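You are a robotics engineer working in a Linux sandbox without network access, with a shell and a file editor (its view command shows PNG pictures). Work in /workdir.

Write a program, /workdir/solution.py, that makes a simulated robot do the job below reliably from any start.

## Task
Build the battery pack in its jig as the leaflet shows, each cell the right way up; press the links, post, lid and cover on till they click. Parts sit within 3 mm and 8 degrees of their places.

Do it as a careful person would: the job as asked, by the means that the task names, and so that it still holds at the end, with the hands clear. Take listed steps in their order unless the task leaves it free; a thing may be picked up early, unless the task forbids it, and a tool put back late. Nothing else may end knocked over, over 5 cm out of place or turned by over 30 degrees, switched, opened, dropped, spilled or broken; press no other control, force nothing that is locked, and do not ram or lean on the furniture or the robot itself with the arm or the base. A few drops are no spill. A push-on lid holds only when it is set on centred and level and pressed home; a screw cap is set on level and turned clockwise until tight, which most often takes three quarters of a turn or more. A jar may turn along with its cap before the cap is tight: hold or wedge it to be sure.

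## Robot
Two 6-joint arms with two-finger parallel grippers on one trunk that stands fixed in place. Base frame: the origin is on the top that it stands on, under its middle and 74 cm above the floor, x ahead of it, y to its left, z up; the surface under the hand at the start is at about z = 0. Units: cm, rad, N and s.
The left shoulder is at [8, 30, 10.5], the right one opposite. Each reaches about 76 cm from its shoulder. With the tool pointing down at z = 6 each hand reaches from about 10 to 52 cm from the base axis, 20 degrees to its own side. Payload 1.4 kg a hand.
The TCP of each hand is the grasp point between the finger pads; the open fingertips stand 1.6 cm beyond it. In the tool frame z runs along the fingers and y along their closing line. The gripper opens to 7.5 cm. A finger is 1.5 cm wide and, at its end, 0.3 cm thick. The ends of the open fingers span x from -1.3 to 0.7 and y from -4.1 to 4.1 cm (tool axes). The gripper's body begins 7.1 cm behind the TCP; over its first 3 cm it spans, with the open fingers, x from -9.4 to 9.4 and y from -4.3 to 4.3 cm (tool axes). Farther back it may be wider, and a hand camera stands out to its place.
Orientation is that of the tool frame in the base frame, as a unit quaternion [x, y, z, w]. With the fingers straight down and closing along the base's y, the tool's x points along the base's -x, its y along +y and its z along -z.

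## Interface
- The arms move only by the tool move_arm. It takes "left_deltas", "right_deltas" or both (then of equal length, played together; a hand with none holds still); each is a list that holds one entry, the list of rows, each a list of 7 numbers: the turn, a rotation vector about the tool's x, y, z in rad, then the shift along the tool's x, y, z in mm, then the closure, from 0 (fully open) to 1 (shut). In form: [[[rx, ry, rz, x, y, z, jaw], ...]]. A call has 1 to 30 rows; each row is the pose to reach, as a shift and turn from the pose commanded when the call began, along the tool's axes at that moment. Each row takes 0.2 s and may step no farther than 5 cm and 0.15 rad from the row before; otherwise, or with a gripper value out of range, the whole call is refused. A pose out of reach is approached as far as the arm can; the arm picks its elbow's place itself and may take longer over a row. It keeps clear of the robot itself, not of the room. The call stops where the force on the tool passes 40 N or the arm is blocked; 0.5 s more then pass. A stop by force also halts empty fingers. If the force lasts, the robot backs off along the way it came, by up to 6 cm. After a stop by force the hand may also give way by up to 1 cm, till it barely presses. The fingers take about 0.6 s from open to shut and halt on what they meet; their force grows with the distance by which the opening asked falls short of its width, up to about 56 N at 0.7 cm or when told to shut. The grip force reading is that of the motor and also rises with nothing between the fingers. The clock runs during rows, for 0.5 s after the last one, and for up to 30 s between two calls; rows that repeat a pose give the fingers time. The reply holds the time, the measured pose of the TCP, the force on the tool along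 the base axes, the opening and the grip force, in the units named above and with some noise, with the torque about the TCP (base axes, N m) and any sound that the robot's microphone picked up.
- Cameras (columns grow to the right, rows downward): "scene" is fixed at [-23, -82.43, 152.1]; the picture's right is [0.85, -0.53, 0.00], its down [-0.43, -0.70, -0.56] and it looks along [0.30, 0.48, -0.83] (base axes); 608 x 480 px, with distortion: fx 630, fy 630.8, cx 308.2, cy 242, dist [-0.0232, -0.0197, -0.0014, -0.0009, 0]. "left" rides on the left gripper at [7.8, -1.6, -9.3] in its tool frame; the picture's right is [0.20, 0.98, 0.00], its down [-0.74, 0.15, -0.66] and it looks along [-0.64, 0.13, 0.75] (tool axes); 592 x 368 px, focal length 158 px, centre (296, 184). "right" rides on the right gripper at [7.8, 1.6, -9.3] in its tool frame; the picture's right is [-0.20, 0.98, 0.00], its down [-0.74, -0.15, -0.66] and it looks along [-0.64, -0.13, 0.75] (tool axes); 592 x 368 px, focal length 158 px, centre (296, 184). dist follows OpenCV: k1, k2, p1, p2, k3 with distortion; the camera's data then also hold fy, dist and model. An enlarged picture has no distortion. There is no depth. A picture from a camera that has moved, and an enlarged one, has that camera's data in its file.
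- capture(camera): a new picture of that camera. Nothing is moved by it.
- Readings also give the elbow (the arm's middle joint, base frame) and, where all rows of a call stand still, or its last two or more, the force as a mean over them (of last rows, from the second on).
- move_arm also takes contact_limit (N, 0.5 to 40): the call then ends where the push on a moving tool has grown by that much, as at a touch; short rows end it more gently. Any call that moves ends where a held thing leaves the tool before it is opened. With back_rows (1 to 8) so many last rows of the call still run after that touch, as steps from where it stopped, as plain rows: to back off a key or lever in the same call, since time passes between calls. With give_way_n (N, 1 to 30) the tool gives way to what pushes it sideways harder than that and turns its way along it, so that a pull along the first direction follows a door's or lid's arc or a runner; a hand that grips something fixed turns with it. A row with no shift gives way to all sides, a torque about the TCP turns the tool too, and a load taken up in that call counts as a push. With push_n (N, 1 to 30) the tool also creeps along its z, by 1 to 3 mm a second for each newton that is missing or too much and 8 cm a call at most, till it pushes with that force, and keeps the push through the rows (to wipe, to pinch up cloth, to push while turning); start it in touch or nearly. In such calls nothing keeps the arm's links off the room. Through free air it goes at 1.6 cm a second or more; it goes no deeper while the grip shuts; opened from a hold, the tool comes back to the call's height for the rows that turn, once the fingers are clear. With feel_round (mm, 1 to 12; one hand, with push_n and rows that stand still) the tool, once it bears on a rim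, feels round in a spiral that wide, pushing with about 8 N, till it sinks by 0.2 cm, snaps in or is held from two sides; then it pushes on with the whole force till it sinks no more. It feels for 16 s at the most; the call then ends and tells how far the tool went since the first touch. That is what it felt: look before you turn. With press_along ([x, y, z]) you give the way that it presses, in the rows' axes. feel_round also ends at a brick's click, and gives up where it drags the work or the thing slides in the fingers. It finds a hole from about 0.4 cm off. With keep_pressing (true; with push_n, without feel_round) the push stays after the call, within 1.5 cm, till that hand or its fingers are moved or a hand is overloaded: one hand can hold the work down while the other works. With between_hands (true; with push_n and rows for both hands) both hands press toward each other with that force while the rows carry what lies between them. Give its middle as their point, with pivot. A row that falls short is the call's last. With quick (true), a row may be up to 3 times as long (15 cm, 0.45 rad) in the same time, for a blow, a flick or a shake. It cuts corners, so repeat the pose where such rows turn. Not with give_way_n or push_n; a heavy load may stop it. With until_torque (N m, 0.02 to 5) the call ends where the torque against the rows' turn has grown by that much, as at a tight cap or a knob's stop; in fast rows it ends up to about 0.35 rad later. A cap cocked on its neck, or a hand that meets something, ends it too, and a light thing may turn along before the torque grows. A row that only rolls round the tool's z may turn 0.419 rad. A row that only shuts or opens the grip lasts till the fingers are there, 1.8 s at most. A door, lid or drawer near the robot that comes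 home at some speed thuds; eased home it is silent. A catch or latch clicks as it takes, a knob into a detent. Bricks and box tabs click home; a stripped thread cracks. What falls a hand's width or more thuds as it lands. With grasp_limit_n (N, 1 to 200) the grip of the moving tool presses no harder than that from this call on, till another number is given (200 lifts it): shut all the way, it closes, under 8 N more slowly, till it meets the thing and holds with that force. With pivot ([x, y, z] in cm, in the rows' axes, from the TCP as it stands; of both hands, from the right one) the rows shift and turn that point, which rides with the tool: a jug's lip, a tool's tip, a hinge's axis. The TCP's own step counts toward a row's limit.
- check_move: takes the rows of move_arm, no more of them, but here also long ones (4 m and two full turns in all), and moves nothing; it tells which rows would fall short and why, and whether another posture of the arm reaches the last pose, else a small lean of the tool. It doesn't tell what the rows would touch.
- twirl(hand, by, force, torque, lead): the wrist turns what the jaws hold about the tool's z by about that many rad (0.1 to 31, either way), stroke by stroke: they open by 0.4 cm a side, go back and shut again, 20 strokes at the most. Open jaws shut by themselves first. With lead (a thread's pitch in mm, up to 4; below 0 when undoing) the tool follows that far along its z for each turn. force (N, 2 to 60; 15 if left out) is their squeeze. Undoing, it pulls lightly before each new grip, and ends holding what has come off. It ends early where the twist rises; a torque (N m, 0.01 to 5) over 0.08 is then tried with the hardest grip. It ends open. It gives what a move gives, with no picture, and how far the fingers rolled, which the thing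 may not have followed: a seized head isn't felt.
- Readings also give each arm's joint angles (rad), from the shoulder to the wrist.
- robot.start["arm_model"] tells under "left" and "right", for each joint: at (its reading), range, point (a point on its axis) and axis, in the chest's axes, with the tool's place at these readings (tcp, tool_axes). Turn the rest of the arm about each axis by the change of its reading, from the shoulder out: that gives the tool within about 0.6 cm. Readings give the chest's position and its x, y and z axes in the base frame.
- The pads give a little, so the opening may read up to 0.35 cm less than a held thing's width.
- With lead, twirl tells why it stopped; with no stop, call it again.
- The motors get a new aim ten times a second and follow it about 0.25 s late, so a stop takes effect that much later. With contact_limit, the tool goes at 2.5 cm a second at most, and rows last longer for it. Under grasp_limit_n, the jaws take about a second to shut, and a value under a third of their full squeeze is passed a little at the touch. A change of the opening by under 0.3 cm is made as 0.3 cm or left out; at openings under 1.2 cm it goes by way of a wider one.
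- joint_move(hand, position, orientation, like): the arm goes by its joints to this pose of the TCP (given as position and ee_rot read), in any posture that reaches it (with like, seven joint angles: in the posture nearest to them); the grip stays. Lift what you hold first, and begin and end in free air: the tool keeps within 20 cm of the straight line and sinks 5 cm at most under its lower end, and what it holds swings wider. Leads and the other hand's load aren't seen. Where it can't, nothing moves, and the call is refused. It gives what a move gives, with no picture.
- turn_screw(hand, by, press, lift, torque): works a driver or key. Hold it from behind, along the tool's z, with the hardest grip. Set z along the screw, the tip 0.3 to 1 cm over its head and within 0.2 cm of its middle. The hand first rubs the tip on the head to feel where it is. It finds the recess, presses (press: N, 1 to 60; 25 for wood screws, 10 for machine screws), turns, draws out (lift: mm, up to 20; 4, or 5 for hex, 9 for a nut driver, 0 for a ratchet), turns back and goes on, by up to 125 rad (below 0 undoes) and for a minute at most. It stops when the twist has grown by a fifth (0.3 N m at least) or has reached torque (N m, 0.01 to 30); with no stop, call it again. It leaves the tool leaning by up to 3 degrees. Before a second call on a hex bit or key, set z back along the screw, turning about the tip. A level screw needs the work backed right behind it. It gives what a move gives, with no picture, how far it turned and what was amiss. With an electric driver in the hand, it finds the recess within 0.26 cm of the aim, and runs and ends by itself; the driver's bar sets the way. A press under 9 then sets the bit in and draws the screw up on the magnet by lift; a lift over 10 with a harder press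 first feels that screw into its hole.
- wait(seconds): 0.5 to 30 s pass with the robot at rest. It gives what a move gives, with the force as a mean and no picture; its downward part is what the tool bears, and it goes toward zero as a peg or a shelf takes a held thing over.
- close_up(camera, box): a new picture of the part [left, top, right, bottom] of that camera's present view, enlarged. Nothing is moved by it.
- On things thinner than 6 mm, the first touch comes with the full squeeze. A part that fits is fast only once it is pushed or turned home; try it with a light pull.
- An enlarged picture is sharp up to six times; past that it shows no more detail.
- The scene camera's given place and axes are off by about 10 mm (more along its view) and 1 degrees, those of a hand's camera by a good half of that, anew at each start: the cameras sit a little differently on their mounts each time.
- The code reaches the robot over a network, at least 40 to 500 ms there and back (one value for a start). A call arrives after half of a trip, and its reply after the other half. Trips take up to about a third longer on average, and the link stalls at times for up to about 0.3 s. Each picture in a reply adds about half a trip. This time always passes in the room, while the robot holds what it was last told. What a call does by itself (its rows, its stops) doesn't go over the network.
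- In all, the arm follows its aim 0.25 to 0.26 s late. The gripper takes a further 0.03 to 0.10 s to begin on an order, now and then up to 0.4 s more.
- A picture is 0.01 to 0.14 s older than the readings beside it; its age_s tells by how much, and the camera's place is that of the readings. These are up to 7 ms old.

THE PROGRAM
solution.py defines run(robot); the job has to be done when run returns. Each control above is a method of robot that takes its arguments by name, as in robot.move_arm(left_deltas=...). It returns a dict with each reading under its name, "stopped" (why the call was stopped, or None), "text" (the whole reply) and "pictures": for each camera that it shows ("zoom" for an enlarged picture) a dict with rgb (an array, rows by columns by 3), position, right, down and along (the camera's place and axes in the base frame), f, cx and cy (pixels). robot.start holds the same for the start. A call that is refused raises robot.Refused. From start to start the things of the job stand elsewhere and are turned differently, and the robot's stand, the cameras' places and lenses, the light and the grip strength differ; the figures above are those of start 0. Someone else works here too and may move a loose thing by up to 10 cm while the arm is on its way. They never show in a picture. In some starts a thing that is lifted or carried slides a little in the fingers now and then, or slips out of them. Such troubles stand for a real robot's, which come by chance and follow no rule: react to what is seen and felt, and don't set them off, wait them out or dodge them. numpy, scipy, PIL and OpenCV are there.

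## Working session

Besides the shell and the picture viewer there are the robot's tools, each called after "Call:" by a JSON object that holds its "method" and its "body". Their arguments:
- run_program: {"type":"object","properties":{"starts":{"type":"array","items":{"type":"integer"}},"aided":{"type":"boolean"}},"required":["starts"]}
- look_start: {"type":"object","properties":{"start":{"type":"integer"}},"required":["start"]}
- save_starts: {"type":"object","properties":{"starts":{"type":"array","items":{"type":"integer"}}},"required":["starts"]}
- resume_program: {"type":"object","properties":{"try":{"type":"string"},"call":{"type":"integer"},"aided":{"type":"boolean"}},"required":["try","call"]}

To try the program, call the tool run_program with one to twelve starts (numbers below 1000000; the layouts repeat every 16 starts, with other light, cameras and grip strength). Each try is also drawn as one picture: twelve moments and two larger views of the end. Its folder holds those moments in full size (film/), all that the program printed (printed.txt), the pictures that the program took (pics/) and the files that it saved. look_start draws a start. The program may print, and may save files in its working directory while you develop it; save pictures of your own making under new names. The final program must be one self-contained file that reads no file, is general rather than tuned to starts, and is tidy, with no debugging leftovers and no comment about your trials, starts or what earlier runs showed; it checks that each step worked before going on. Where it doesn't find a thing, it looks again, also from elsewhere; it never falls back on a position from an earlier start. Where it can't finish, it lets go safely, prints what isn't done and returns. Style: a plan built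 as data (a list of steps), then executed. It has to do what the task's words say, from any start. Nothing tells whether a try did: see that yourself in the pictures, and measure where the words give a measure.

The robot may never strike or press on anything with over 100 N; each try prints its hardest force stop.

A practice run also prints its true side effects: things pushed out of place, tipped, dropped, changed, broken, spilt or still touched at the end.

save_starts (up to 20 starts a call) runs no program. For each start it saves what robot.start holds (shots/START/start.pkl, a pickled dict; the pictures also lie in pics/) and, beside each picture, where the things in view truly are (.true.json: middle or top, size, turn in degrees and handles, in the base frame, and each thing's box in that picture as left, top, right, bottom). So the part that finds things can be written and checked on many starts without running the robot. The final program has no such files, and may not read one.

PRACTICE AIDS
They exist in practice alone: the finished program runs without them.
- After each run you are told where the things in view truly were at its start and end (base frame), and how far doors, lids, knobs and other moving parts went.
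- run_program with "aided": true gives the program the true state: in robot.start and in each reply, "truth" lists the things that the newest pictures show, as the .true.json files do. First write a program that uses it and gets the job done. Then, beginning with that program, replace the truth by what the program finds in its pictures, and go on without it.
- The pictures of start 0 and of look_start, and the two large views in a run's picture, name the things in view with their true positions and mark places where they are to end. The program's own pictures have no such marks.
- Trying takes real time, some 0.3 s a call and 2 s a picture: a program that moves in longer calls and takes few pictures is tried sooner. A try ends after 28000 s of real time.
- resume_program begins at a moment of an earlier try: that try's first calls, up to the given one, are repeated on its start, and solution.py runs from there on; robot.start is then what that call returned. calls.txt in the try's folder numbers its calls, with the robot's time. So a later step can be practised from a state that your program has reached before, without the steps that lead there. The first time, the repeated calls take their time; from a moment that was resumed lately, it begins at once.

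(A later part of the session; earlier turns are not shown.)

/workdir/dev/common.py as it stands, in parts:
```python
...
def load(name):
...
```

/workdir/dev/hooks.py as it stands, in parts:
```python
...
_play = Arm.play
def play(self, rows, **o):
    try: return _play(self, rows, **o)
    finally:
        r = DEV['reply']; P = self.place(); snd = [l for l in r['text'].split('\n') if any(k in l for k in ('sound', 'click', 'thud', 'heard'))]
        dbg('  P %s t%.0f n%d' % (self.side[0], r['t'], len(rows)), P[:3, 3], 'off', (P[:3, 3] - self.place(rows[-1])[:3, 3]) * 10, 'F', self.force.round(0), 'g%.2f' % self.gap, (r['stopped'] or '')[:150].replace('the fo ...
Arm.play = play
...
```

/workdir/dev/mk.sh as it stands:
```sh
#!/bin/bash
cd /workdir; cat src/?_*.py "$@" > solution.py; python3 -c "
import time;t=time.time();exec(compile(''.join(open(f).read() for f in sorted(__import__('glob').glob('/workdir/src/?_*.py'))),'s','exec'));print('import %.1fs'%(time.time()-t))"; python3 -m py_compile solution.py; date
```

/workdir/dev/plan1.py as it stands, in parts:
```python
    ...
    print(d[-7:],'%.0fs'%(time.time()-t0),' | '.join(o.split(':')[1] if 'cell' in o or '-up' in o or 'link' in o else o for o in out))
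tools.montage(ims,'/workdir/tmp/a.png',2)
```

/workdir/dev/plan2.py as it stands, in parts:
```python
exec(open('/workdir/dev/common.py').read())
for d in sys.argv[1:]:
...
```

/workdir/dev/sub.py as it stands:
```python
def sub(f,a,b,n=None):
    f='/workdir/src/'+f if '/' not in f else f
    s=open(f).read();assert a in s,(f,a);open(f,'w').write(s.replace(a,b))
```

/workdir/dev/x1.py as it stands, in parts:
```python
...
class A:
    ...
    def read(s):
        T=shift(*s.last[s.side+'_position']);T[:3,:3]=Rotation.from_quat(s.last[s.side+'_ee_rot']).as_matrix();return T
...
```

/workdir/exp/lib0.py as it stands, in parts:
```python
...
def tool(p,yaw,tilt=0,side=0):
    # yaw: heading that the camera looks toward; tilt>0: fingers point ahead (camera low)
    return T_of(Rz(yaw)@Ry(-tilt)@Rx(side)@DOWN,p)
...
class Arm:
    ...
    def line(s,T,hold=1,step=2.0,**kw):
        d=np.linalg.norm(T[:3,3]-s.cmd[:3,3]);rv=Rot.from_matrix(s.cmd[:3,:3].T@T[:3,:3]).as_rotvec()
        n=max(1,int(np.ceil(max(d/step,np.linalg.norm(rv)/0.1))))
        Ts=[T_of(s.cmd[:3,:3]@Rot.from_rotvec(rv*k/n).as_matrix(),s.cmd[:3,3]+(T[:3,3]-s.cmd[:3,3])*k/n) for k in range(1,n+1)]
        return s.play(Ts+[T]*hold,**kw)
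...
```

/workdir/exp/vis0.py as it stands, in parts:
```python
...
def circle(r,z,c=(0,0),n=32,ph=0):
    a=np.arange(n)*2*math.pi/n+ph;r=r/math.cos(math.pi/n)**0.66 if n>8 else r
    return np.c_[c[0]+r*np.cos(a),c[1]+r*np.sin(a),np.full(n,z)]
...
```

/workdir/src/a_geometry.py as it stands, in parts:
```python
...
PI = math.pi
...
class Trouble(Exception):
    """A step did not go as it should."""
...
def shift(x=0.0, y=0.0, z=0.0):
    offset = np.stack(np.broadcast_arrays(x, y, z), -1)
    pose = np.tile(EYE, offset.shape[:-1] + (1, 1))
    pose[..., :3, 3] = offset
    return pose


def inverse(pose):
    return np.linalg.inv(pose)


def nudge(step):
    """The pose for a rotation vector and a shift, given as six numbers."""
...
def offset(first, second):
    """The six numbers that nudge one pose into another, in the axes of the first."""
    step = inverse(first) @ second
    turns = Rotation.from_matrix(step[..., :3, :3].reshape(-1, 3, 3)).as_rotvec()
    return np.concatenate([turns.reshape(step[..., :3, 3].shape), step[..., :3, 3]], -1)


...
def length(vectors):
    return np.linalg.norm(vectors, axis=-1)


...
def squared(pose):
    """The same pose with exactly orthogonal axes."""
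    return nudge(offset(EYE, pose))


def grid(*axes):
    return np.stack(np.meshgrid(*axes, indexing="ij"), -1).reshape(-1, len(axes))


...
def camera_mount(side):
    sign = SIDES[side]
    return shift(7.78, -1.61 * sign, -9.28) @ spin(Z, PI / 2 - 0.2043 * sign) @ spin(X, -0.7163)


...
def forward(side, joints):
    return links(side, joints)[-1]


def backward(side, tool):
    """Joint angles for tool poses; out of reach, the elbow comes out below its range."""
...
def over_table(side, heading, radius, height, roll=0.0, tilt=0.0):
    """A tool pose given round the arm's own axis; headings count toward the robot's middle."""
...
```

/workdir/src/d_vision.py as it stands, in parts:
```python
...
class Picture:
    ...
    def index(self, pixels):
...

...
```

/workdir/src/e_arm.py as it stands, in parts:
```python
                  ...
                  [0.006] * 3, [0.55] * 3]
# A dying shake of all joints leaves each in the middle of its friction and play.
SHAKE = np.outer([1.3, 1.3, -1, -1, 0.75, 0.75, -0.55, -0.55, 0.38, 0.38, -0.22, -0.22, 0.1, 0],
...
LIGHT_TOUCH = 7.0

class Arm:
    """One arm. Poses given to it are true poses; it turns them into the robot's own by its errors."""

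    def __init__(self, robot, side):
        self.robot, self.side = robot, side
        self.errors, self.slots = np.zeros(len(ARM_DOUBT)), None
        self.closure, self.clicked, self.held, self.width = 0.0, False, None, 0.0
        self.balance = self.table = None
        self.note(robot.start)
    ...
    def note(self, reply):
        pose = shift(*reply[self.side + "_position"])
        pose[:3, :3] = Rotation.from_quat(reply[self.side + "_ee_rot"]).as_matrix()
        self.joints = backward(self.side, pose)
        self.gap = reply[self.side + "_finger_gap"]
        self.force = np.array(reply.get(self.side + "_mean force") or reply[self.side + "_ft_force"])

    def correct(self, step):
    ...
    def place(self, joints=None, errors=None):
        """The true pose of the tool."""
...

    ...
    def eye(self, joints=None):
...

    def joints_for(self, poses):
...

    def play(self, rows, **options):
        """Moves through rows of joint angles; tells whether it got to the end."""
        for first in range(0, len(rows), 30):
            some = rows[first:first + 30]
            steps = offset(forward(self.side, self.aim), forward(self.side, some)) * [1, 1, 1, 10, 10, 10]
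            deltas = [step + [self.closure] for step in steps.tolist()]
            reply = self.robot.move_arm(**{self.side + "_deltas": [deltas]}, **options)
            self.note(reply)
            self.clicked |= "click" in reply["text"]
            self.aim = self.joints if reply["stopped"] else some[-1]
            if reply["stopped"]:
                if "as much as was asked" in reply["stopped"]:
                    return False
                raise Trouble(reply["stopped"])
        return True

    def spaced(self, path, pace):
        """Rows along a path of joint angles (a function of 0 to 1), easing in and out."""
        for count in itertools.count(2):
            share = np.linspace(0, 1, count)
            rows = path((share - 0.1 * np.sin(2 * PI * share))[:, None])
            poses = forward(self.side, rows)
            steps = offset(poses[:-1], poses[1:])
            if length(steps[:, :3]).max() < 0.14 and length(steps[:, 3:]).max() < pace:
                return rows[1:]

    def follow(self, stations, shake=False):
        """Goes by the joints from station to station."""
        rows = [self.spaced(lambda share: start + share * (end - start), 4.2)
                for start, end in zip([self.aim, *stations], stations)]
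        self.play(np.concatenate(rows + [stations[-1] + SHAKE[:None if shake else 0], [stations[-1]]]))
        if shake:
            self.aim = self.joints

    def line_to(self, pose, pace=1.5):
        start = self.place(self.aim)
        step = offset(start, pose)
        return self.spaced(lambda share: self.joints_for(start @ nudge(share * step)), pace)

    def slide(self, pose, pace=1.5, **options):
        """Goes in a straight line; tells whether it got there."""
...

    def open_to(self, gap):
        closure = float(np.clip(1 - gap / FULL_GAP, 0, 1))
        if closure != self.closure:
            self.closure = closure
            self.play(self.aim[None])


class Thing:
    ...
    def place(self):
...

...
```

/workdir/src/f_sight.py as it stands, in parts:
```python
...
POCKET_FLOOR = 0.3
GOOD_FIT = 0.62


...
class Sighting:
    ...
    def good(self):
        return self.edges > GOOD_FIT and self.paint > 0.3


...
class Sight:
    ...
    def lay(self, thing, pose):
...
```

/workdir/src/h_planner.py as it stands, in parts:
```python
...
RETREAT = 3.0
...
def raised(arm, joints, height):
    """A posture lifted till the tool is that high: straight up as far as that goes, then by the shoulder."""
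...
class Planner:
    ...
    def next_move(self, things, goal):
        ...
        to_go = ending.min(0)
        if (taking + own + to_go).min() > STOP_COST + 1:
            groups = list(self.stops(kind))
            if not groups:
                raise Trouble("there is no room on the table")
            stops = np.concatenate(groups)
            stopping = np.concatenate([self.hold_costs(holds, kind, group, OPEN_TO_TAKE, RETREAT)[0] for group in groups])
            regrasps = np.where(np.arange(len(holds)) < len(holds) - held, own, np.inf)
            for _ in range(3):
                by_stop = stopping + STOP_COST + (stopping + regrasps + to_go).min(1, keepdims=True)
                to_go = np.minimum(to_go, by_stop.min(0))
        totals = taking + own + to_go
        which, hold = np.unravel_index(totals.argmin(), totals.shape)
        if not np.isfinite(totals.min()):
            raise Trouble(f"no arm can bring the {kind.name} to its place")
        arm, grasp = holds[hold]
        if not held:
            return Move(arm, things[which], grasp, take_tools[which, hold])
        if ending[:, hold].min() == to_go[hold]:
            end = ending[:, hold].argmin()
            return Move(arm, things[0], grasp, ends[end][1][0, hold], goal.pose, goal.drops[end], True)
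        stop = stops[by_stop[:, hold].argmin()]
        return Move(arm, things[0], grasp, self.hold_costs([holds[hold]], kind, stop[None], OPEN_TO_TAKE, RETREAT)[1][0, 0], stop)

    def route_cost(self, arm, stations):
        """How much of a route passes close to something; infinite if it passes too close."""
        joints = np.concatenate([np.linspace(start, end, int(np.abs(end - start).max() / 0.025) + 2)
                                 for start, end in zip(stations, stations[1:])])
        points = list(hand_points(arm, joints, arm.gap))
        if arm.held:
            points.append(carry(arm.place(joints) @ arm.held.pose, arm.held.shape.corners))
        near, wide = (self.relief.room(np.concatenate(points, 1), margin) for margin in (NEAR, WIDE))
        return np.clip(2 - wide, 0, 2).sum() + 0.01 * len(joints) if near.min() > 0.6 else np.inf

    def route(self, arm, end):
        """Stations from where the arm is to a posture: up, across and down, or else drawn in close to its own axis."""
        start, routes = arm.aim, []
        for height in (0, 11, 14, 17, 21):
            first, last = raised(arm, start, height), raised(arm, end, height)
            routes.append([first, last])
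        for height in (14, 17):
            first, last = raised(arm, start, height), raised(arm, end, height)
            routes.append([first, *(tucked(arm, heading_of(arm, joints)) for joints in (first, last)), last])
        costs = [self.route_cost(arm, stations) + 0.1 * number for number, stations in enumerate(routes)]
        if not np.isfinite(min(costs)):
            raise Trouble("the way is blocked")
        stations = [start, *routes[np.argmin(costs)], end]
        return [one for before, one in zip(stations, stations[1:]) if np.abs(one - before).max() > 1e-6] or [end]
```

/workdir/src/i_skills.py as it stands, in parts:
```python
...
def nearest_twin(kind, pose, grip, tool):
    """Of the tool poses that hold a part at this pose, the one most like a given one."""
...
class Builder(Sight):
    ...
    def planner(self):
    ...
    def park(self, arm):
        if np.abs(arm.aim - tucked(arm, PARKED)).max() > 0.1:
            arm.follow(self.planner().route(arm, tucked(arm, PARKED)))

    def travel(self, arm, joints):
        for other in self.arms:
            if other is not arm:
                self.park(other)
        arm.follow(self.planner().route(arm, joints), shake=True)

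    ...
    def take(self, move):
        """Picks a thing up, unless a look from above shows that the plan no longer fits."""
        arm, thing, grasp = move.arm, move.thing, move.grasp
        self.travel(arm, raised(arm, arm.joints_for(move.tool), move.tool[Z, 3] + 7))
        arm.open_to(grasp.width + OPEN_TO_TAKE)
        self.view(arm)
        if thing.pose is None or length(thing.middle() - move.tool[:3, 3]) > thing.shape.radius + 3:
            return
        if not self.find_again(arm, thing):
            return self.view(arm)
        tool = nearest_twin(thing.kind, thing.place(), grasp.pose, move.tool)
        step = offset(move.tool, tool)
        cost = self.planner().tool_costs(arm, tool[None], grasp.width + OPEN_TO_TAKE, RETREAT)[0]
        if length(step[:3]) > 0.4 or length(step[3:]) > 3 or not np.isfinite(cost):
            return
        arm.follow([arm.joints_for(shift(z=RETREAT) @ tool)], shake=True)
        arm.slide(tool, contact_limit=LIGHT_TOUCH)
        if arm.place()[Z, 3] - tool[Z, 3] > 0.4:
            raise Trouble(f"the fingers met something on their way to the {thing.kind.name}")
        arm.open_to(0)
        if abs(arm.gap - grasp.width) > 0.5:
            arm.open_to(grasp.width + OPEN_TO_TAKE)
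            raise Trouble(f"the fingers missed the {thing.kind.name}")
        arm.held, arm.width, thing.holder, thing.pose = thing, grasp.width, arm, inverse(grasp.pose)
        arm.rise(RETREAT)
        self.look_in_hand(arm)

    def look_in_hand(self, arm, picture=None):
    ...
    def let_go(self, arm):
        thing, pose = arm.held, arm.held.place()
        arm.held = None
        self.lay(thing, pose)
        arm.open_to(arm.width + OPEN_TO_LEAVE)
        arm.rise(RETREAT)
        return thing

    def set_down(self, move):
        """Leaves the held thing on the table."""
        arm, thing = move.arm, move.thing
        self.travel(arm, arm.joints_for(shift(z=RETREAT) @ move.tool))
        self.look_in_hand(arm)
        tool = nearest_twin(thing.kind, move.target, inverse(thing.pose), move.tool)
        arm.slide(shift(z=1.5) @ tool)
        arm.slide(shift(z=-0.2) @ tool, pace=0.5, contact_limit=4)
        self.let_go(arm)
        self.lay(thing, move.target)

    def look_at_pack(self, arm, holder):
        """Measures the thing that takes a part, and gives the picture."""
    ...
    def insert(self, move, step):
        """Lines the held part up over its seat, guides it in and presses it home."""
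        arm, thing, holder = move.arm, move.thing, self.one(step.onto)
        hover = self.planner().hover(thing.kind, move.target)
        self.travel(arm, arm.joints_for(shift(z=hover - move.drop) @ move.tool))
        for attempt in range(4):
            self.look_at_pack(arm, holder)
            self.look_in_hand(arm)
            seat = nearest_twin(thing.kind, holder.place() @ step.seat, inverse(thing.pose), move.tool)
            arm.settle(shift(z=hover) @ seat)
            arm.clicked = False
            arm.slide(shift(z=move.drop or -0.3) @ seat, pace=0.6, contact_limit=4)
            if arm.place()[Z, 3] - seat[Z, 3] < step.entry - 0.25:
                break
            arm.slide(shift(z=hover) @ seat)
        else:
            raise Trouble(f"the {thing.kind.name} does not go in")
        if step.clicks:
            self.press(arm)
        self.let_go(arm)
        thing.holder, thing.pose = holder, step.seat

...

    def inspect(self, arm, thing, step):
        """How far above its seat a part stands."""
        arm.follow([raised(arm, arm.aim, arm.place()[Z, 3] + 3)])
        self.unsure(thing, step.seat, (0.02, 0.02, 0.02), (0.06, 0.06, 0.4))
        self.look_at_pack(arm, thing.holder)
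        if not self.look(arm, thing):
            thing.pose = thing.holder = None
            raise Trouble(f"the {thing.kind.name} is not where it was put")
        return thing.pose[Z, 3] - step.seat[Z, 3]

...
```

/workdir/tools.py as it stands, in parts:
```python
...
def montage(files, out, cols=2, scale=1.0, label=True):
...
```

Call:
{"method": "run_program", "body": {"starts": [34,10,32], "aided": true}}

```text
start 34: the program ran to its end; ended at 158 s after 92 calls; force stops 0; side effects: none; picture: runs/016_start34/film.png
truly, at the start (base frame, cm): pack base middle [40.1, -3.2, 2.7], turned -109.0 degrees; green cell middle [16.1, 23.6, 2.2], turned -152.0 degrees; green cell middle [26.4, 16.6, 2.5], turned -81.0 degrees; green cell middle [25.8, 20.7, 2.5], turned -81.0 degrees; green cell middle [27.1, 12.4, 2.5], turned -81.0 degrees; green cell middle [27.7, 8.3, 2.5], turned -81.0 degrees; green cell middle [30.5, 25.7, 2.5], turned -81.0 degrees; green cell middle [40.2, 21.9, 2.2], turned -95.0 degrees; green cell middle [31.1, 21.6, 2.5], turned -81.0 degrees; green cell middle [37.9, 16.3, 2.2], turned 62.0 degrees; green cell middle [33.1, 9.1, 2.5], turned -81.0 degrees; heat sensor middle [45.2, -20.9, 2.4], turned -81.0 degrees; cell link middle [39.5, -29.9, 0.5], turned -97.0 degrees; cell link middle [47.7, -40.1, 0.5], turned 142.0 degrees; cell link middle [14.3, -34.9, 0.5], turned -54.0 degrees; cell link middle [29.1, -33.0, 0.5], turned 7.0 degrees
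truly, at the end (base frame, cm): pack base middle [40.1, -3.2, 2.7], turned -109.0 degrees; green cell middle [16.1, 23.6, 2.2], turned -152.0 degrees; green cell middle [26.4, 16.6, 2.5], turned -81.0 degrees; green cell middle [25.8, 20.7, 2.5], turned -81.0 degrees; green cell middle [27.1, 12.4, 2.5], turned -81.0 degrees; green cell middle [27.7, 8.3, 2.5], turned -81.0 degrees; green cell middle [30.5, 25.7, 2.5], turned -81.0 degrees; green cell middle [40.2, 21.9, 2.2], turned -95.0 degrees; green cell middle [31.1, 21.6, 2.5], turned -81.0 degrees; green cell middle [37.9, 16.3, 2.2], turned 62.0 degrees; green cell middle [33.1, 9.1, 2.5], turned -81.0 degrees; heat sensor middle [45.2, -20.9, 2.4], turned -81.0 degrees; cell link middle [39.5, -29.9, 0.5], turned -97.0 degrees; cell link middle [47.7, -40.1, 0.5], turned 142.0 degrees; cell link middle [14.3, -34.9, 0.5], turned -54.0 degrees; cell link middle [29.1, -33.0, 0.5], turned 7.0 degrees

start 10: the program ran to its end; ended at 184 s after 92 calls; force stops 0; side effects: none; picture: runs/016_start10/film.png
truly, at the start (base frame, cm): pack base middle [41.9, 9.4, 2.7], turned -91.0 degrees; green cell middle [25.1, 34.9, 2.5], turned -81.0 degrees; green cell middle [26.4, 26.6, 2.5], turned -81.0 degrees; green cell middle [25.8, 30.7, 2.5], turned -81.0 degrees; green cell middle [27.1, 22.4, 2.5], turned -81.0 degrees; green cell middle [27.7, 18.3, 2.5], turned -81.0 degrees; green cell middle [30.5, 35.7, 2.5], turned -81.0 degrees; green cell middle [42.6, 29.7, 2.2], turned 28.0 degrees; green cell middle [31.1, 31.6, 2.5], turned -81.0 degrees; green cell middle [38.7, 23.5, 2.2], turned -111.0 degrees; green cell middle [33.1, 19.1, 2.5], turned -81.0 degrees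; heat sensor middle [45.2, -10.9, 2.4], turned -81.0 degrees; cell link middle [34.1, -13.5, 0.5], turned 123.0 degrees; cell link middle [23.4, -13.0, 0.5], turned -7.0 degrees; cell link middle [12.5, -4.1, 0.5], turned 0.0 degrees; cell link middle [21.0, -28.1, 0.5], turned -179.0 degrees
truly, at the end (base frame, cm): pack base middle [41.9, 9.4, 2.7], turned -91.0 degrees; green cell middle [25.1, 34.9, 2.5], turned -81.0 degrees; green cell middle [26.4, 26.6, 2.5], turned -81.0 degrees; green cell middle [25.8, 30.7, 2.5], turned -81.0 degrees; green cell middle [27.1, 22.4, 2.5], turned -81.0 degrees; green cell middle [27.7, 18.3, 2.5], turned -81.0 degrees; green cell middle [30.5, 35.7, 2.5], turned -81.0 degrees; green cell middle [42.6, 29.7, 2.2], turned 28.0 degrees; green cell middle [31.1, 31.6, 2.5], turned -81.0 degrees; green cell middle [38.7, 23.5, 2.2], turned -111.0 degrees; green cell middle [33.1, 19.1, 2.5], turned -81.0 degrees; heat sensor middle [45.2, -10.9, 2.4], turned -81.0 degrees; cell link middle [34.1, -13.5, 0.5], turned 123.0 degrees; cell link middle [23.4, -13.0, 0.5], turned -7.0 degrees; cell link middle [12.5, -4.1, 0.5], turned 0.0 degrees; pack lid middle [46.4, -30.2, 1.8], turned 122.0 degrees

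start 32: the program ran to its end; ended at 154 s after 92 calls; force stops 0; side effects: none; picture: runs/016_start32/film.png
truly, at the start (base frame, cm): pack base middle [14.8, 12.1, 2.7], turned 91.0 degrees; green cell middle [14.8, 28.5, 2.2], turned -84.0 degrees; green cell middle [26.4, 26.6, 2.5], turned -81.0 degrees; green cell middle [19.0, 31.4, 2.2], turned 161.0 degrees; green cell middle [27.1, 22.4, 2.5], turned -81.0 degrees; green cell middle [38.9, 6.1, 2.2], turned 60.0 degrees; green cell middle [30.5, 35.7, 2.5], turned -81.0 degrees; green cell middle [31.8, 27.4, 2.5], turned -81.0 degrees; green cell middle [31.1, 31.6, 2.5], turned -81.0 degrees; green cell middle [32.4, 23.3, 2.5], turned -81.0 degrees; green cell middle [33.1, 19.1, 2.5], turned -81.0 degrees; heat sensor middle [45.2, -10.9, 2.4], turned -81.0 degrees; cell link middle [24.5, -25.7, 0.5], turned 130.0 degrees; cell link middle [13.3, -9.1, 0.5], turned -148.0 degrees; cell link middle [15.1, -1.8, 0.5], turned 29.0 degrees; cell link middle [47.0, -29.9, 0.5], turned -103.0 degrees
truly, at the end (base frame, cm): pack base middle [14.8, 12.1, 2.7], turned 91.0 degrees; green cell middle [14.8, 28.5, 2.2], turned -84.0 degrees; green cell middle [26.4, 26.6, 2.5], turned -81.0 degrees; green cell middle [19.0, 31.4, 2.2], turned 161.0 degrees; green cell middle [27.1, 22.4, 2.5], turned -81.0 degrees; green cell middle [38.9, 6.1, 2.2], turned 60.0 degrees; green cell middle [30.5, 35.7, 2.5], turned -81.0 degrees; green cell middle [31.8, 27.4, 2.5], turned -81.0 degrees; green cell middle [31.1, 31.6, 2.5], turned -81.0 degrees; green cell middle [32.4, 23.3, 2.5], turned -81.0 degrees; green cell middle [33.1, 19.1, 2.5], turned -81.0 degrees; heat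 sensor middle [45.2, -10.9, 2.4], turned -81.0 degrees; cell link middle [24.5, -25.7, 0.5], turned 130.0 degrees; cell link middle [13.3, -9.1, 0.5], turned -148.0 degrees; cell link middle [15.1, -1.8, 0.5], turned 29.0 degrees; cell link middle [47.0, -29.9, 0.5], turned -103.0 degrees
```

```bash
cd /workdir; cat > dev/fr1.py <<'E'
exec(open('/workdir/dev/common.py').read())
import matplotlib;matplotlib.use('Agg');import matplotlib.pyplot as plt
np.set_printoptions(precision=1)
fig,ax=plt.subplots(3,6,figsize=(18,8))
for i,s in enumerate((34,10,32)):
    q0,log=pickle.load(open(f'runs/016_start{s}/log.pkl','rb'));st=[l for l in log if l[0]=='stair'];c=np.array([l[2] for l in st]);a=np.array([l[3] for l in st])
    for j in range(6): ax[i,j].plot(c[:,j]*1e3,(a-c)[:,j]*1e3,'.-');ax[i,j].grid()
    print(s);rest=[l for l in log if l[0] not in('stair','far')]
    if i==0:
        for l in rest[:9]: print(l[0],(l[3]-l[2])*1e3)
    for n in ('back','old','big2','big1','mid3'):
        e=np.array([l[3] for l in log if l[0]==n][-4:]);P=forward('right',q0+e)[:,:3,3]*10
        print(n,'mean',e.mean(0)*1e3,'half diff',(e[::2]-e[1::2]).mean(0)/2*1e3,'tcp sd',P.std(0))
plt.tight_layout();plt.savefig('tmp/a.png',dpi=80)
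E
python3 dev/fr1.py
```

```text
Traceback (most recent call last):
  File "/workdir/dev/fr1.py", line 2, in <module>
    import matplotlib;matplotlib.use('Agg');import matplotlib.pyplot as plt
    ^^^^^^^^^^^^^^^^^
ModuleNotFoundError: No module named 'matplotlib'
```

```bash
cd /workdir; cat >> tools.py <<'E'
def plot(series,w=260,h=230,xr=None,yr=None,title=''):
    im=np.full((h,w,3),255,np.uint8);al=np.concatenate([np.c_[x,y] for x,y in series]);lo,hi=al.min(0),al.max(0)
    if xr: lo[0],hi[0]=xr
    if yr: lo[1],hi[1]=yr
    f=lambda p:np.int32(np.c_[10+(p[:,0]-lo[0])/(hi[0]-lo[0]+1e-9)*(w-20),h-10-(p[:,1]-lo[1])/(hi[1]-lo[1]+1e-9)*(h-30)])
    z=f(np.zeros((1,2)))[0];cv2.line(im,(0,int(z[1])),(w,int(z[1])),(200,200,200));cv2.line(im,(int(z[0]),0),(int(z[0]),h),(200,200,200))
    for k,(x,y) in enumerate(series):
        c=[(200,0,0),(0,0,200),(0,150,0),(150,0,150),(0,150,150),(0,0,0)][k%6];P=f(np.c_[x,y]);cv2.polylines(im,[P],False,c,1)
        for p in P: cv2.circle(im,tuple(map(int,p)),2,c,-1)
    cv2.putText(im,'%s x%.1f..%.1f y%.1f..%.1f'%(title,lo[0],hi[0],lo[1],hi[1]),(2,12),0,.38,(0,0,0),1);cv2.rectangle(im,(0,0),(w-1,h-1),(0,0,0));return im
E
sed -i '/matplotlib/d; s/^fig,ax=.*/ims=[]/; s/ax\[i,j\].plot.*/ims.append(tools.plot([(c[:,j]*1e3,(a-c)[:,j]*1e3)],title="j%d"%j))/; s/^plt.tight.*/tools.montage(ims,"tmp\/a.png",6)/' dev/fr1.py; python3 dev/fr1.py
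```

```text
34
hold [ -7.1 -11.5   7.5   1.    5.4  -5.9]
hold [ -7.3 -11.1   6.9   1.2   5.4  -5.7]
hold [ -7.1 -10.8   6.5   1.4   5.4  -5.9]
back [ 2.9 15.  -1.9  2.6 -3.5  6.4]
hold [ 2.4 14.8 -1.2  2.1 -3.5  7. ]
hold [ 2.2 14.6 -1.2  2.4 -3.5  7.2]
back [ -6.5 -11.1   8.   -3.    6.5  -3.1]
hold [ -5.9 -10.7   7.7  -3.2   6.5  -1.9]
hold [ -5.7 -10.4   7.3  -3.    6.5  -2.1]
back mean [ 1.4  1.5 -5.2  8.1  0.8  2.2] half diff [ 4.2 17.  -7.8  1.4 -5.6  4.7] tcp sd [1.1 1.2 4.2]
old mean [ 0.5  5.5 -3.6  6.  -0.2  0.7] half diff [-0.4 -0.6 -0.5 -0.5  0.   0.4] tcp sd [0.9 0.  0.5]
big2 mean [-0.3 -0.8  1.3  3.2  1.2 -0.3] half diff [-0.3  1.5 -0.8 -0.7 -0.   0.7] tcp sd [0.6 0.1 0.6]
big1 mean [-0.6  2.1 -2.1  5.6  0.7 -0.5] half diff [ 0.1 -2.2  2.3 -0.2 -1.1 -0.1] tcp sd [0.5 0.4 0.5]
mid3 mean [ 2.1  1.2 -2.7  6.8 -0.4 -0.5] half diff [-0.4  0.3  0.9  1.  -0.4  0.9] tcp sd [0.6 0.6 0.9]
10
back mean [ 3.3 -0.3  1.9  2.4 -2.9 -0.3] half diff [ 3.8 12.7 -3.5  3.3 -3.4  5.7] tcp sd [0.3 0.6 3.5]
old mean [ 0.6  1.1  0.9  2.6  0.4 -1.2] half diff [-0.1  2.2  1.9 -1.4 -0.2  0.6] tcp sd [0.1 0.4 1.3]
big2 mean [ 0.6  4.4 -0.6  3.2  1.1 -0.6] half diff [-0.1  0.4  0.2  1.3  0.6 -1. ] tcp sd [0.4 0.2 0.6]
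big1 mean [ 2.6  3.4 -4.   6.8 -1.7 -1.6] half diff [ 0.6  0.2  1.2 -0.8 -0.3 -0.4] tcp sd [0.3 0.4 0.5]
mid3 mean [ 2.1  2.4 -1.6  3.5 -0.2  0.9] half diff [-0.3 -0.2 -1.1  1.5 -0.5  0.3] tcp sd [0.1 0.4 0.8]
32
back mean [ 2.4  0.4  3.   1.3 -1.7  0.1] half diff [ 1.2 15.3 -8.3  6.2 -2.2  5.5] tcp sd [0.8 0.4 3.5]
old mean [ 0.9  0.5  1.4  1.6 -1.5  1.7] half diff [ 0.3  1.1  0.5 -0.2 -1.1  1.1] tcp sd [0.2 0.3 0.9]
big2 mean [ 0.5  1.5 -0.2  2.6 -0.9 -0.6] half diff [-0.3 -1.   1.2 -0.4 -1.1  0.3] tcp sd [0.4 0.7 1.3]
big1 mean [ 0.9 -0.2  2.3  2.2 -0.7 -0.4] half diff [-0.4  1.8 -4.7  2.  -0.3  1. ] tcp sd [0.6 0.9 1. ]
mid3 mean [ 2.4 -2.   3.1  0.4 -1.1  0.7] half diff [ 0.4  1.8 -2.4  0.4  0.5 -0.4] tcp sd [0.4 0.5 1.2]
```

View /workdir/tmp/a.png

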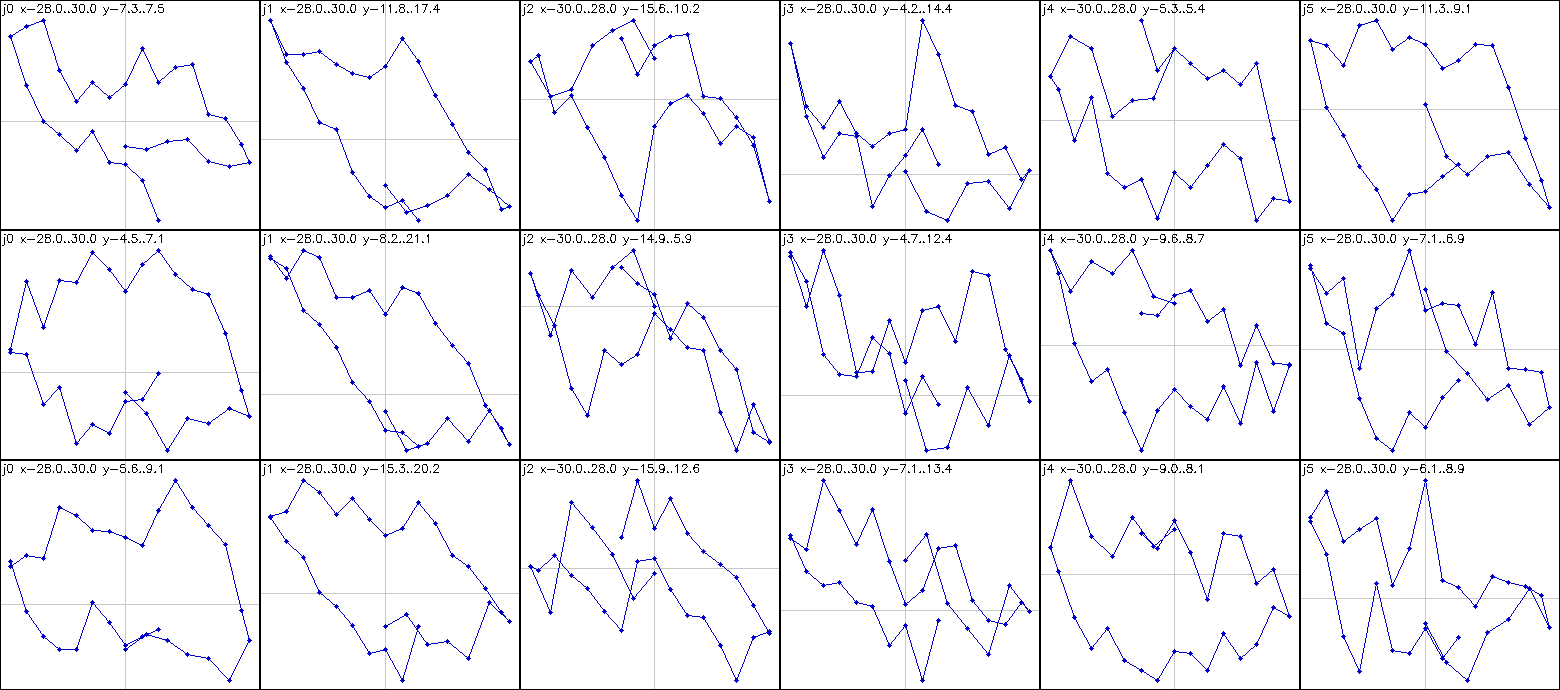

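```bash
cd /workdir; head -c 600 runs/016_start34/calls.txt; echo; cat > dev/x4.py <<'E'
def run(robot):
    arm=Arm(robot,'right');log=[]
    q0=backward('right',over_table('right',0.6,36,12));arm.follow([q0])
    def go(tag,rows,pic=False,**o):
        _play(arm,np.array(rows),**o);r=DEV['reply'];p=robot.close_up(camera='right',box=[246,60,345,122]) if pic else None
        log.append((tag,np.array(rows)[-1],r,p))
        arm.aim=np.array(rows)[-1]
    S=np.array([1,1,-1,1,-1,1.])
    for a in list(np.arange(0,.031,.005))+list(np.arange(.028,-.03,-.002)): go('stair',[q0+a*S],pic=a<.01)
    T=forward('right',q0)
    for ax in range(3):
        for a in np.r_[np.arange(0,2.1,.1)]: go('ax%d'%ax,[backward('right',shift(*np.eye(3)[ax]*a)@T)])
    pickle.dump((q0,log),open('log.pkl','wb'))
E
dev/mk.sh dev/hooks.py dev/x4.py
```

```text
1 2.4 s move_arm
2 3.2 s move_arm
3 4.1 s move_arm
4 4.9 s move_arm
5 5.8 s move_arm
6 6.6 s move_arm
7 7.4 s move_arm
8 8.2 s move_arm
9 9.0 s move_arm
10 9.9 s move_arm
11 10.8 s move_arm
12 11.6 s move_arm
13 12.4 s move_arm
14 13.2 s move_arm
15 14.0 s move_arm
16 14.8 s move_arm
17 15.6 s move_arm
18 16.5 s move_arm
19 17.3 s move_arm
20 18.1 s move_arm
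21 18.9 s move_arm
22 19.7 s move_arm
23 20.5 s move_arm
24 21.4 s move_arm
25 22.2 s move_arm
26 23.0 s move_arm
27 23.8 s move_arm
28 24.6 s move_arm
29 25.4 s move_arm
30 26.3 s move_arm
31 27.3 s move_arm
32 28.2 s move_arm
33 29.0 s m
import 1.1s
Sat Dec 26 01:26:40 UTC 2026
```

Call:
{"method": "run_program", "body": {"starts": [34], "aided": true}}

```text
start 34: the program ran to its end; ended at 87 s after 121 calls; force stops 0; side effects: none; picture: runs/017_start34/film.png
truly, at the start (base frame, cm): pack base middle [40.1, -3.2, 2.7], turned -109.0 degrees; green cell middle [16.1, 23.6, 2.2], turned -152.0 degrees; green cell middle [26.4, 16.6, 2.5], turned -81.0 degrees; green cell middle [25.8, 20.7, 2.5], turned -81.0 degrees; green cell middle [27.1, 12.4, 2.5], turned -81.0 degrees; green cell middle [27.7, 8.3, 2.5], turned -81.0 degrees; green cell middle [30.5, 25.7, 2.5], turned -81.0 degrees; green cell middle [40.2, 21.9, 2.2], turned -95.0 degrees; green cell middle [31.1, 21.6, 2.5], turned -81.0 degrees; green cell middle [37.9, 16.3, 2.2], turned 62.0 degrees; green cell middle [33.1, 9.1, 2.5], turned -81.0 degrees; heat sensor middle [45.2, -20.9, 2.4], turned -81.0 degrees; cell link middle [39.5, -29.9, 0.5], turned -97.0 degrees; cell link middle [47.7, -40.1, 0.5], turned 142.0 degrees; cell link middle [14.3, -34.9, 0.5], turned -54.0 degrees; cell link middle [29.1, -33.0, 0.5], turned 7.0 degrees
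truly, at the end (base frame, cm): pack base middle [40.1, -3.2, 2.7], turned -109.0 degrees; green cell middle [16.1, 23.6, 2.2], turned -152.0 degrees; green cell middle [26.4, 16.6, 2.5], turned -81.0 degrees; green cell middle [25.8, 20.7, 2.5], turned -81.0 degrees; green cell middle [27.1, 12.4, 2.5], turned -81.0 degrees; green cell middle [27.7, 8.3, 2.5], turned -81.0 degrees; green cell middle [30.5, 25.7, 2.5], turned -81.0 degrees; green cell middle [40.2, 21.9, 2.2], turned -95.0 degrees; green cell middle [31.1, 21.6, 2.5], turned -81.0 degrees; green cell middle [37.9, 16.3, 2.2], turned 62.0 degrees; green cell middle [33.1, 9.1, 2.5], turned -81.0 degrees; heat sensor middle [45.2, -20.9, 2.4], turned -81.0 degrees; cell link middle [39.5, -29.9, 0.5], turned -97.0 degrees; cell link middle [47.7, -40.1, 0.5], turned 142.0 degrees; cell link middle [14.3, -34.9, 0.5], turned -54.0 degrees; cell link middle [29.1, -33.0, 0.5], turned 7.0 degrees
```

```bash
cd /workdir; cat > dev/fr2.py <<'E'
exec(open('/workdir/dev/common.py').read())
q0,log=pickle.load(open('runs/017_start34/log.pkl','rb'))
print(log[8][2]['text'][:700]);print([k for k in log[8][3]])
def pose(r):
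    P=shift(*r['right_position']);P[:3,:3]=Rotation.from_quat(r['right_ee_rot']).as_matrix();return P
st=[l for l in log if l[0]=='stair' and l[3]];ims=[]
c=np.array([l[1] for l in st])-q0;a=np.array([backward('right',pose(l[2])) for l in st])-q0
a2=np.array([backward('right',pose(l[3])) for l in st])-q0 if 'right_position' in st[0][3] else a
J=np.array([l[2]['right_joint angles'] for l in st])[:,[0,1,3,4,5,6]];print(J[0],q0+a[0])
def cam(d):
    P=shift(*d['position']);P[:3,:3]=np.c_[d['right'],d['down'],d['along']];return squared(P)
C=np.array([cam(l[3]['pictures']['zoom']) for l in st]);b=backward('right',C@inverse(camera_mount('right')))-q0
J=J-J.mean(0);J=J*np.sign((J*(a-a.mean(0))).sum(0))+a.mean(0);b=b-b.mean(0)+a.mean(0)
for j in range(6): ims.append(tools.plot([(c[:,j]*1e3,(v-c)[:,j]*1e3) for v in (a,J,b)],title='j%d'%j))
for ax in range(3):
    st=[l for l in log if l[0]=='ax%d'%ax];P=np.array([pose(l[2])[:3,3]-forward('right',l[1])[:3,3] for l in st])*10
    ims.append(tools.plot([(np.arange(len(P)),P[:,k]) for k in range(3)],title='ax%d xyz'%ax))
st=[l for l in log if l[0]=='stair' and l[3]];g=[np.float32(cv2.cvtColor(l[3]['pictures']['zoom']['rgb'],cv2.COLOR_RGB2GRAY)) for l in st]
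tools.montage(ims,'tmp/a.png',6)
E
python3 dev/fr2.py
```

```text
t: 10.2
left_position: [39.71, 29.56, 12.53]
left_ee_rot: [0.0, 1.0, -0.004, -0.008]
left_ft_force: [-0.2, -0.8, 0.3]
left_torque: [0.03, 0.0, -0.01]
left_finger_gap: 7.5
left_grip_force: 0.0
left_joint angles: [0.009, 0.443, 0.0, 1.283, 1.431, 1.564, 0.009]
left_elbow: [19.3, 29.89, 34.32]
right_position: [35.44, -9.4, 11.93]
right_ee_rot: [-0.32, 0.947, -0.016, -0.009]
right_ft_force: [-0.8, -0.7, 0.4]
right_torque: [0.03, -0.01, -0.02]
right_finger_gap: 7.5
right_grip_force: 0.0
right_joint angles: [0.625, 0.555, 0.0, 1.14, 1.473, 1.595, -0.026]
right_elbow: [18.9, -20.69, 32.89]
right joints allow a turn about the tool's z of: [2.094, -2.094]
chest position: [-0.01, 0.02, 10.49]
chest axTraceback (most recent call last):
  File "/workdir/dev/fr2.py", line 3, in <module>
    print(log[8][2]['text'][:700]);print([k for k in log[8][3]])
                                                     ~~~~~~^^^
TypeError: 'NoneType' object is not iterable
```

```bash
cd /workdir; sed -i 's/^print(log\[8\].*//' dev/fr2.py; python3 dev/fr2.py
```

```text
[0.599 0.522 1.18  1.438 1.567 0.   ] [0.598 0.523 1.178 1.44  0.004 0.   ]
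```

View /workdir/tmp/a.png

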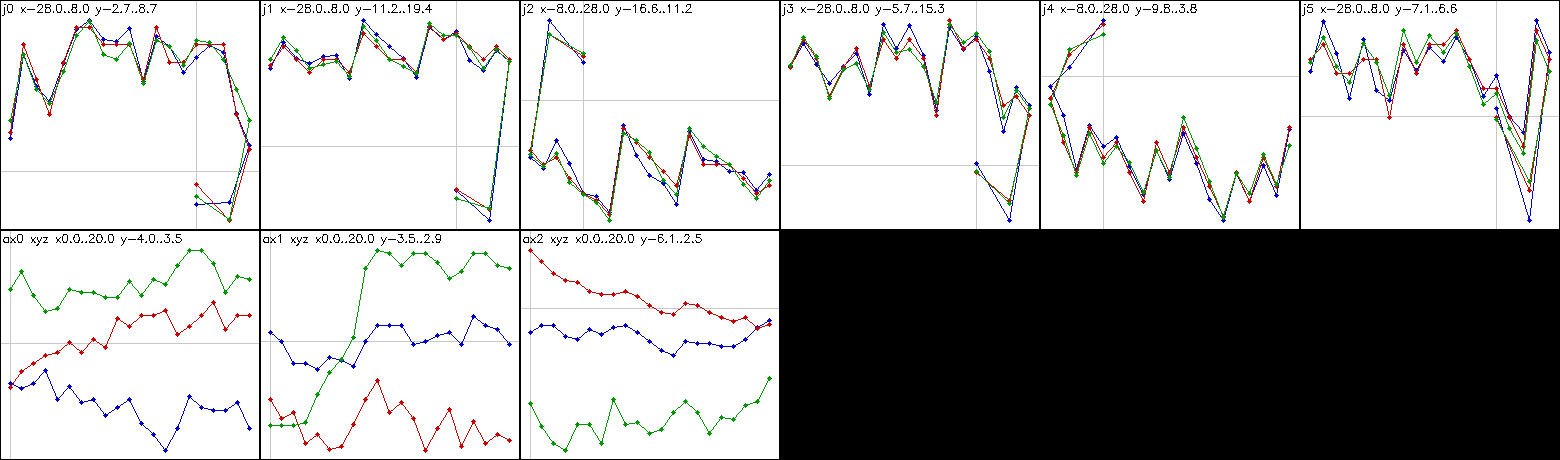

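```bash
cd /workdir; python3 - <<'E'
exec(open('dev/sub.py').read())
s=open('src/e_arm.py').read()
i=s.index("# A dying shake");j=s.index("class Arm:")
s=s[:i]+'''# How far each joint trails its command, and a stir in the plane that swells and dies away.
FRICTION = np.array([4, 13, 6.5, 3.5, 4, 5.5]) / 1000
STIR = np.sin(np.linspace(0.4, PI, 17)) * np.array([np.cos(1.15 * np.arange(17)), np.sin(1.15 * np.arange(17))])


'''+s[j:]
i=s.index("    def play(self, rows");j=s.index("    def open_to(")
s=s[:i]+'''    def play(self, rows, **options):
        """Commands rows of joint angles; tells whether it got to the end without a touch."""
        for first in range(0, len(rows), 30):
            some = rows[first:first + 30]
            steps = offset(forward(self.side, self.aim), forward(self.side, some)) * [1, 1, 1, 10, 10, 10]
            deltas = [step + [self.closure] for step in steps.tolist()]
            reply = self.robot.move_arm(**{self.side + "_deltas": [deltas]}, **options)
            self.note(reply)
            self.clicked |= "click" in reply["text"]
            self.aim = self.joints if reply["stopped"] else some[-1]
            if reply["stopped"]:
                if "as much as was asked" in reply["stopped"]:
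                    return False
                raise Trouble(reply["stopped"])
        return True

    def spaced(self, path, pace):
        """Rows along a path of joint angles (a function of 0 to 1), easing in and out."""
        for count in itertools.count(2):
            share = np.linspace(0, 1, count)
            rows = path((share - 0.1 * np.sin(2 * PI * share))[:, None])
            poses = forward(self.side, rows)
            steps = offset(poses[:-1], poses[1:])
            if length(steps[:, :3]).max() < 0.11 and length(steps[:, 3:]).max() < pace:
                return rows[1:]

    def line(self, joints, pose, pace):
        start = self.place(joints)
        step = offset(start, pose)
        return self.spaced(lambda share: self.joints_for(start @ nudge(share * step)), pace)

    def lead(self, rows, free=True, **options):
        """Moves through rows with each joint's command ahead of it by its friction. In free air, what
        is left over at the end tells how far the arm stands off its command."""
        if np.abs(self.aim - self.joints).max() > 0.04:
            self.relax()
        ahead, commands = self.aim - self.joints, []
        for before, row in zip([self.joints, *rows], rows):
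            ahead = np.clip(ahead + 5 * (row - before), -FRICTION, FRICTION)
            commands.append(row + ahead)
        arrived = self.play(np.array(commands), **options)
        if arrived and free:
            self.aim = self.aim + 0.6 * (self.joints - rows[-1])
        return arrived

    def follow(self, stations):
        """Goes by the joints from station to station."""
        self.lead(np.concatenate([self.spaced(lambda share: start + share * (end - start), 3.6)
                                  for start, end in zip([self.joints, *stations], stations)]))

    def slide(self, pose, pace=1.0, **options):
        """Goes in a straight line; tells whether it got there."""
        return self.lead(self.line(self.joints, pose, pace), **options)

    def reach(self, pose, within):
        for _ in range(4):
            if length(self.place()[:3, 3] - pose[:3, 3]) > within:
                self.slide(pose)

    def rise(self, height):
        self.slide(shift(z=height) @ self.place())

    def lean(self, pose, stir=0.0):
        """Aims at a pose beyond what the tool touches, and stirs round it that far."""
        rows = self.line(self.aim, pose, 0.4)
        self.play(np.r_[rows, self.joints_for(shift(*stir * STIR) @ pose)] if stir else rows)

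    def relax(self):
        start, end = self.aim, self.joints
        self.play(self.spaced(lambda share: start + share * (end - start), 1.0))

'''+s[j:]
open('src/e_arm.py','w').write(s)
sub('e_arm.py','''        self.force = np.array(reply.get(self.side + "_mean force") or reply[self.side + "_ft_force"])
''','')
sub('/workdir/dev/hooks.py',"self.force.round(0)","np.round(r[self.side + '_ft_force'])")
sub('/workdir/dev/hooks.py',"self.place(rows[-1])[:3, 3]) * 10,","self.place(rows[-1] if DEV.get('want') is None else DEV['want'])[:3, 3]) * 10, 'c' if DEV.pop('want', None) is None else 'w',")
open('dev/hooks.py','a').write('''_lead = Arm.lead
def lead(self, rows, *a, **o):
    DEV['want'] = rows[-1] if len(rows) <= 30 else None
    return _lead(self, rows, *a, **o)
Arm.lead = lead
''')
sub('f_sight.py',"return self.edges > GOOD_FIT and self.paint > 0.3","return self.edges > 0.62 and self.paint > -0.1 and self.merit > 0.85")
sub('f_sight.py',"GOOD_FIT = 0.62\n","")
sub('h_planner.py',"start, routes = arm.aim, []","start, routes = arm.joints, []")
sub('i_skills.py',"arm.follow(self.planner().route(arm, joints), shake=True)","arm.follow(self.planner().route(arm, joints))")
sub('i_skills.py',"np.abs(arm.aim - tucked","np.abs(arm.joints - tucked")
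sub('i_skills.py','''        arm.follow([arm.joints_for(shift(z=RETREAT) @ tool)], shake=True)
        arm.slide(tool, contact_limit=LIGHT_TOUCH)
        if arm.place()[Z, 3] - tool[Z, 3] > 0.4:
            raise Trouble(f"the fingers met something on their way to the {thing.kind.name}")
''','''        arm.follow([arm.joints_for(shift(z=RETREAT) @ tool)])
        if not arm.slide(tool, contact_limit=9) and arm.place()[Z, 3] - tool[Z, 3] > 0.4:
            raise Trouble(f"the fingers met something on their way to the {thing.kind.name}")
        arm.reach(tool, 0.18)
''')
sub('i_skills.py','''        arm.slide(shift(z=1.5) @ tool)
        arm.slide(shift(z=-0.2) @ tool, pace=0.5, contact_limit=4)
''','''        arm.slide(shift(z=0.6) @ tool)
        arm.slide(shift(z=-0.25) @ tool, pace=0.3, free=False)
''')
sub('i_skills.py','''        arm.held = None
        self.lay(thing, pose)
''','''        arm.held = None
        self.lay(thing, pose)
        arm.relax()
''')
s=open('src/i_skills.py').read()
i=s.index("        for attempt in range(4):\n            self.look_at_pack");j=s.index("    def inspect(")
s=s[:i]+'''        for _ in range(3):
            self.look_at_pack(arm, holder)
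            self.look_in_hand(arm)
            seat = nearest_twin(thing.kind, holder.place() @ step.seat, inverse(thing.pose), move.tool)
            arm.clicked = False
            arm.slide(shift(z=hover - 0.5) @ seat)
            arm.reach(shift(z=hover - 0.5) @ seat, 0.13)
            if self.ease_down(arm, seat, step.entry - 0.35 if step.clicks else move.drop + 0.12):
                break
            arm.slide(shift(z=hover) @ seat)
        else:
            raise Trouble(f"the {thing.kind.name} does not go in")
        if step.clicks:
            self.press(arm, seat)
        self.let_go(arm)
        thing.holder, thing.pose = holder, step.seat

    @staticmethod
    def ease_down(arm, seat, goal):
        """Works the held part down to this height over its seat with a light push, stirring where it sticks."""
        stir, height = 0.0, arm.place()[Z, 3] - seat[Z, 3]
        while height > goal and stir < 0.8:
            before, lower = height, max(height - 0.8, goal - 0.25)
            if stir:
                arm.lean(shift(z=lower - 0.3) @ seat, stir)
            else:
                arm.slide(shift(z=lower) @ seat, pace=0.4, free=False)
            height = arm.place()[Z, 3] - seat[Z, 3]
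            stir = 0.0 if before - height > 0.3 else max(stir + 0.12, 0.25)
        return height <= goal

    @staticmethod
    def press(arm, seat):
        """Pushes down harder and harder till something clicks."""
        for depth in np.arange(0.5, 5.1, 0.5):
            if not arm.clicked:
                arm.lean(shift(z=-depth) @ seat)

'''+s[j:]
s=s.replace("raised(arm, arm.aim,","raised(arm, arm.joints,")
open('src/i_skills.py','w').write(s)
E
dev/mk.sh dev/hooks.py;  d=runs/015_start34/dbg; python3 tools.py tmp/a.png 3 0.85 $d/0095.jpg $d/0096.jpg $d/0102.jpg $d/0104.jpg $d/0105.jpg $d/0093.jpg
```

```text
import 1.0s
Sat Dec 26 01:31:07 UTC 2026
```

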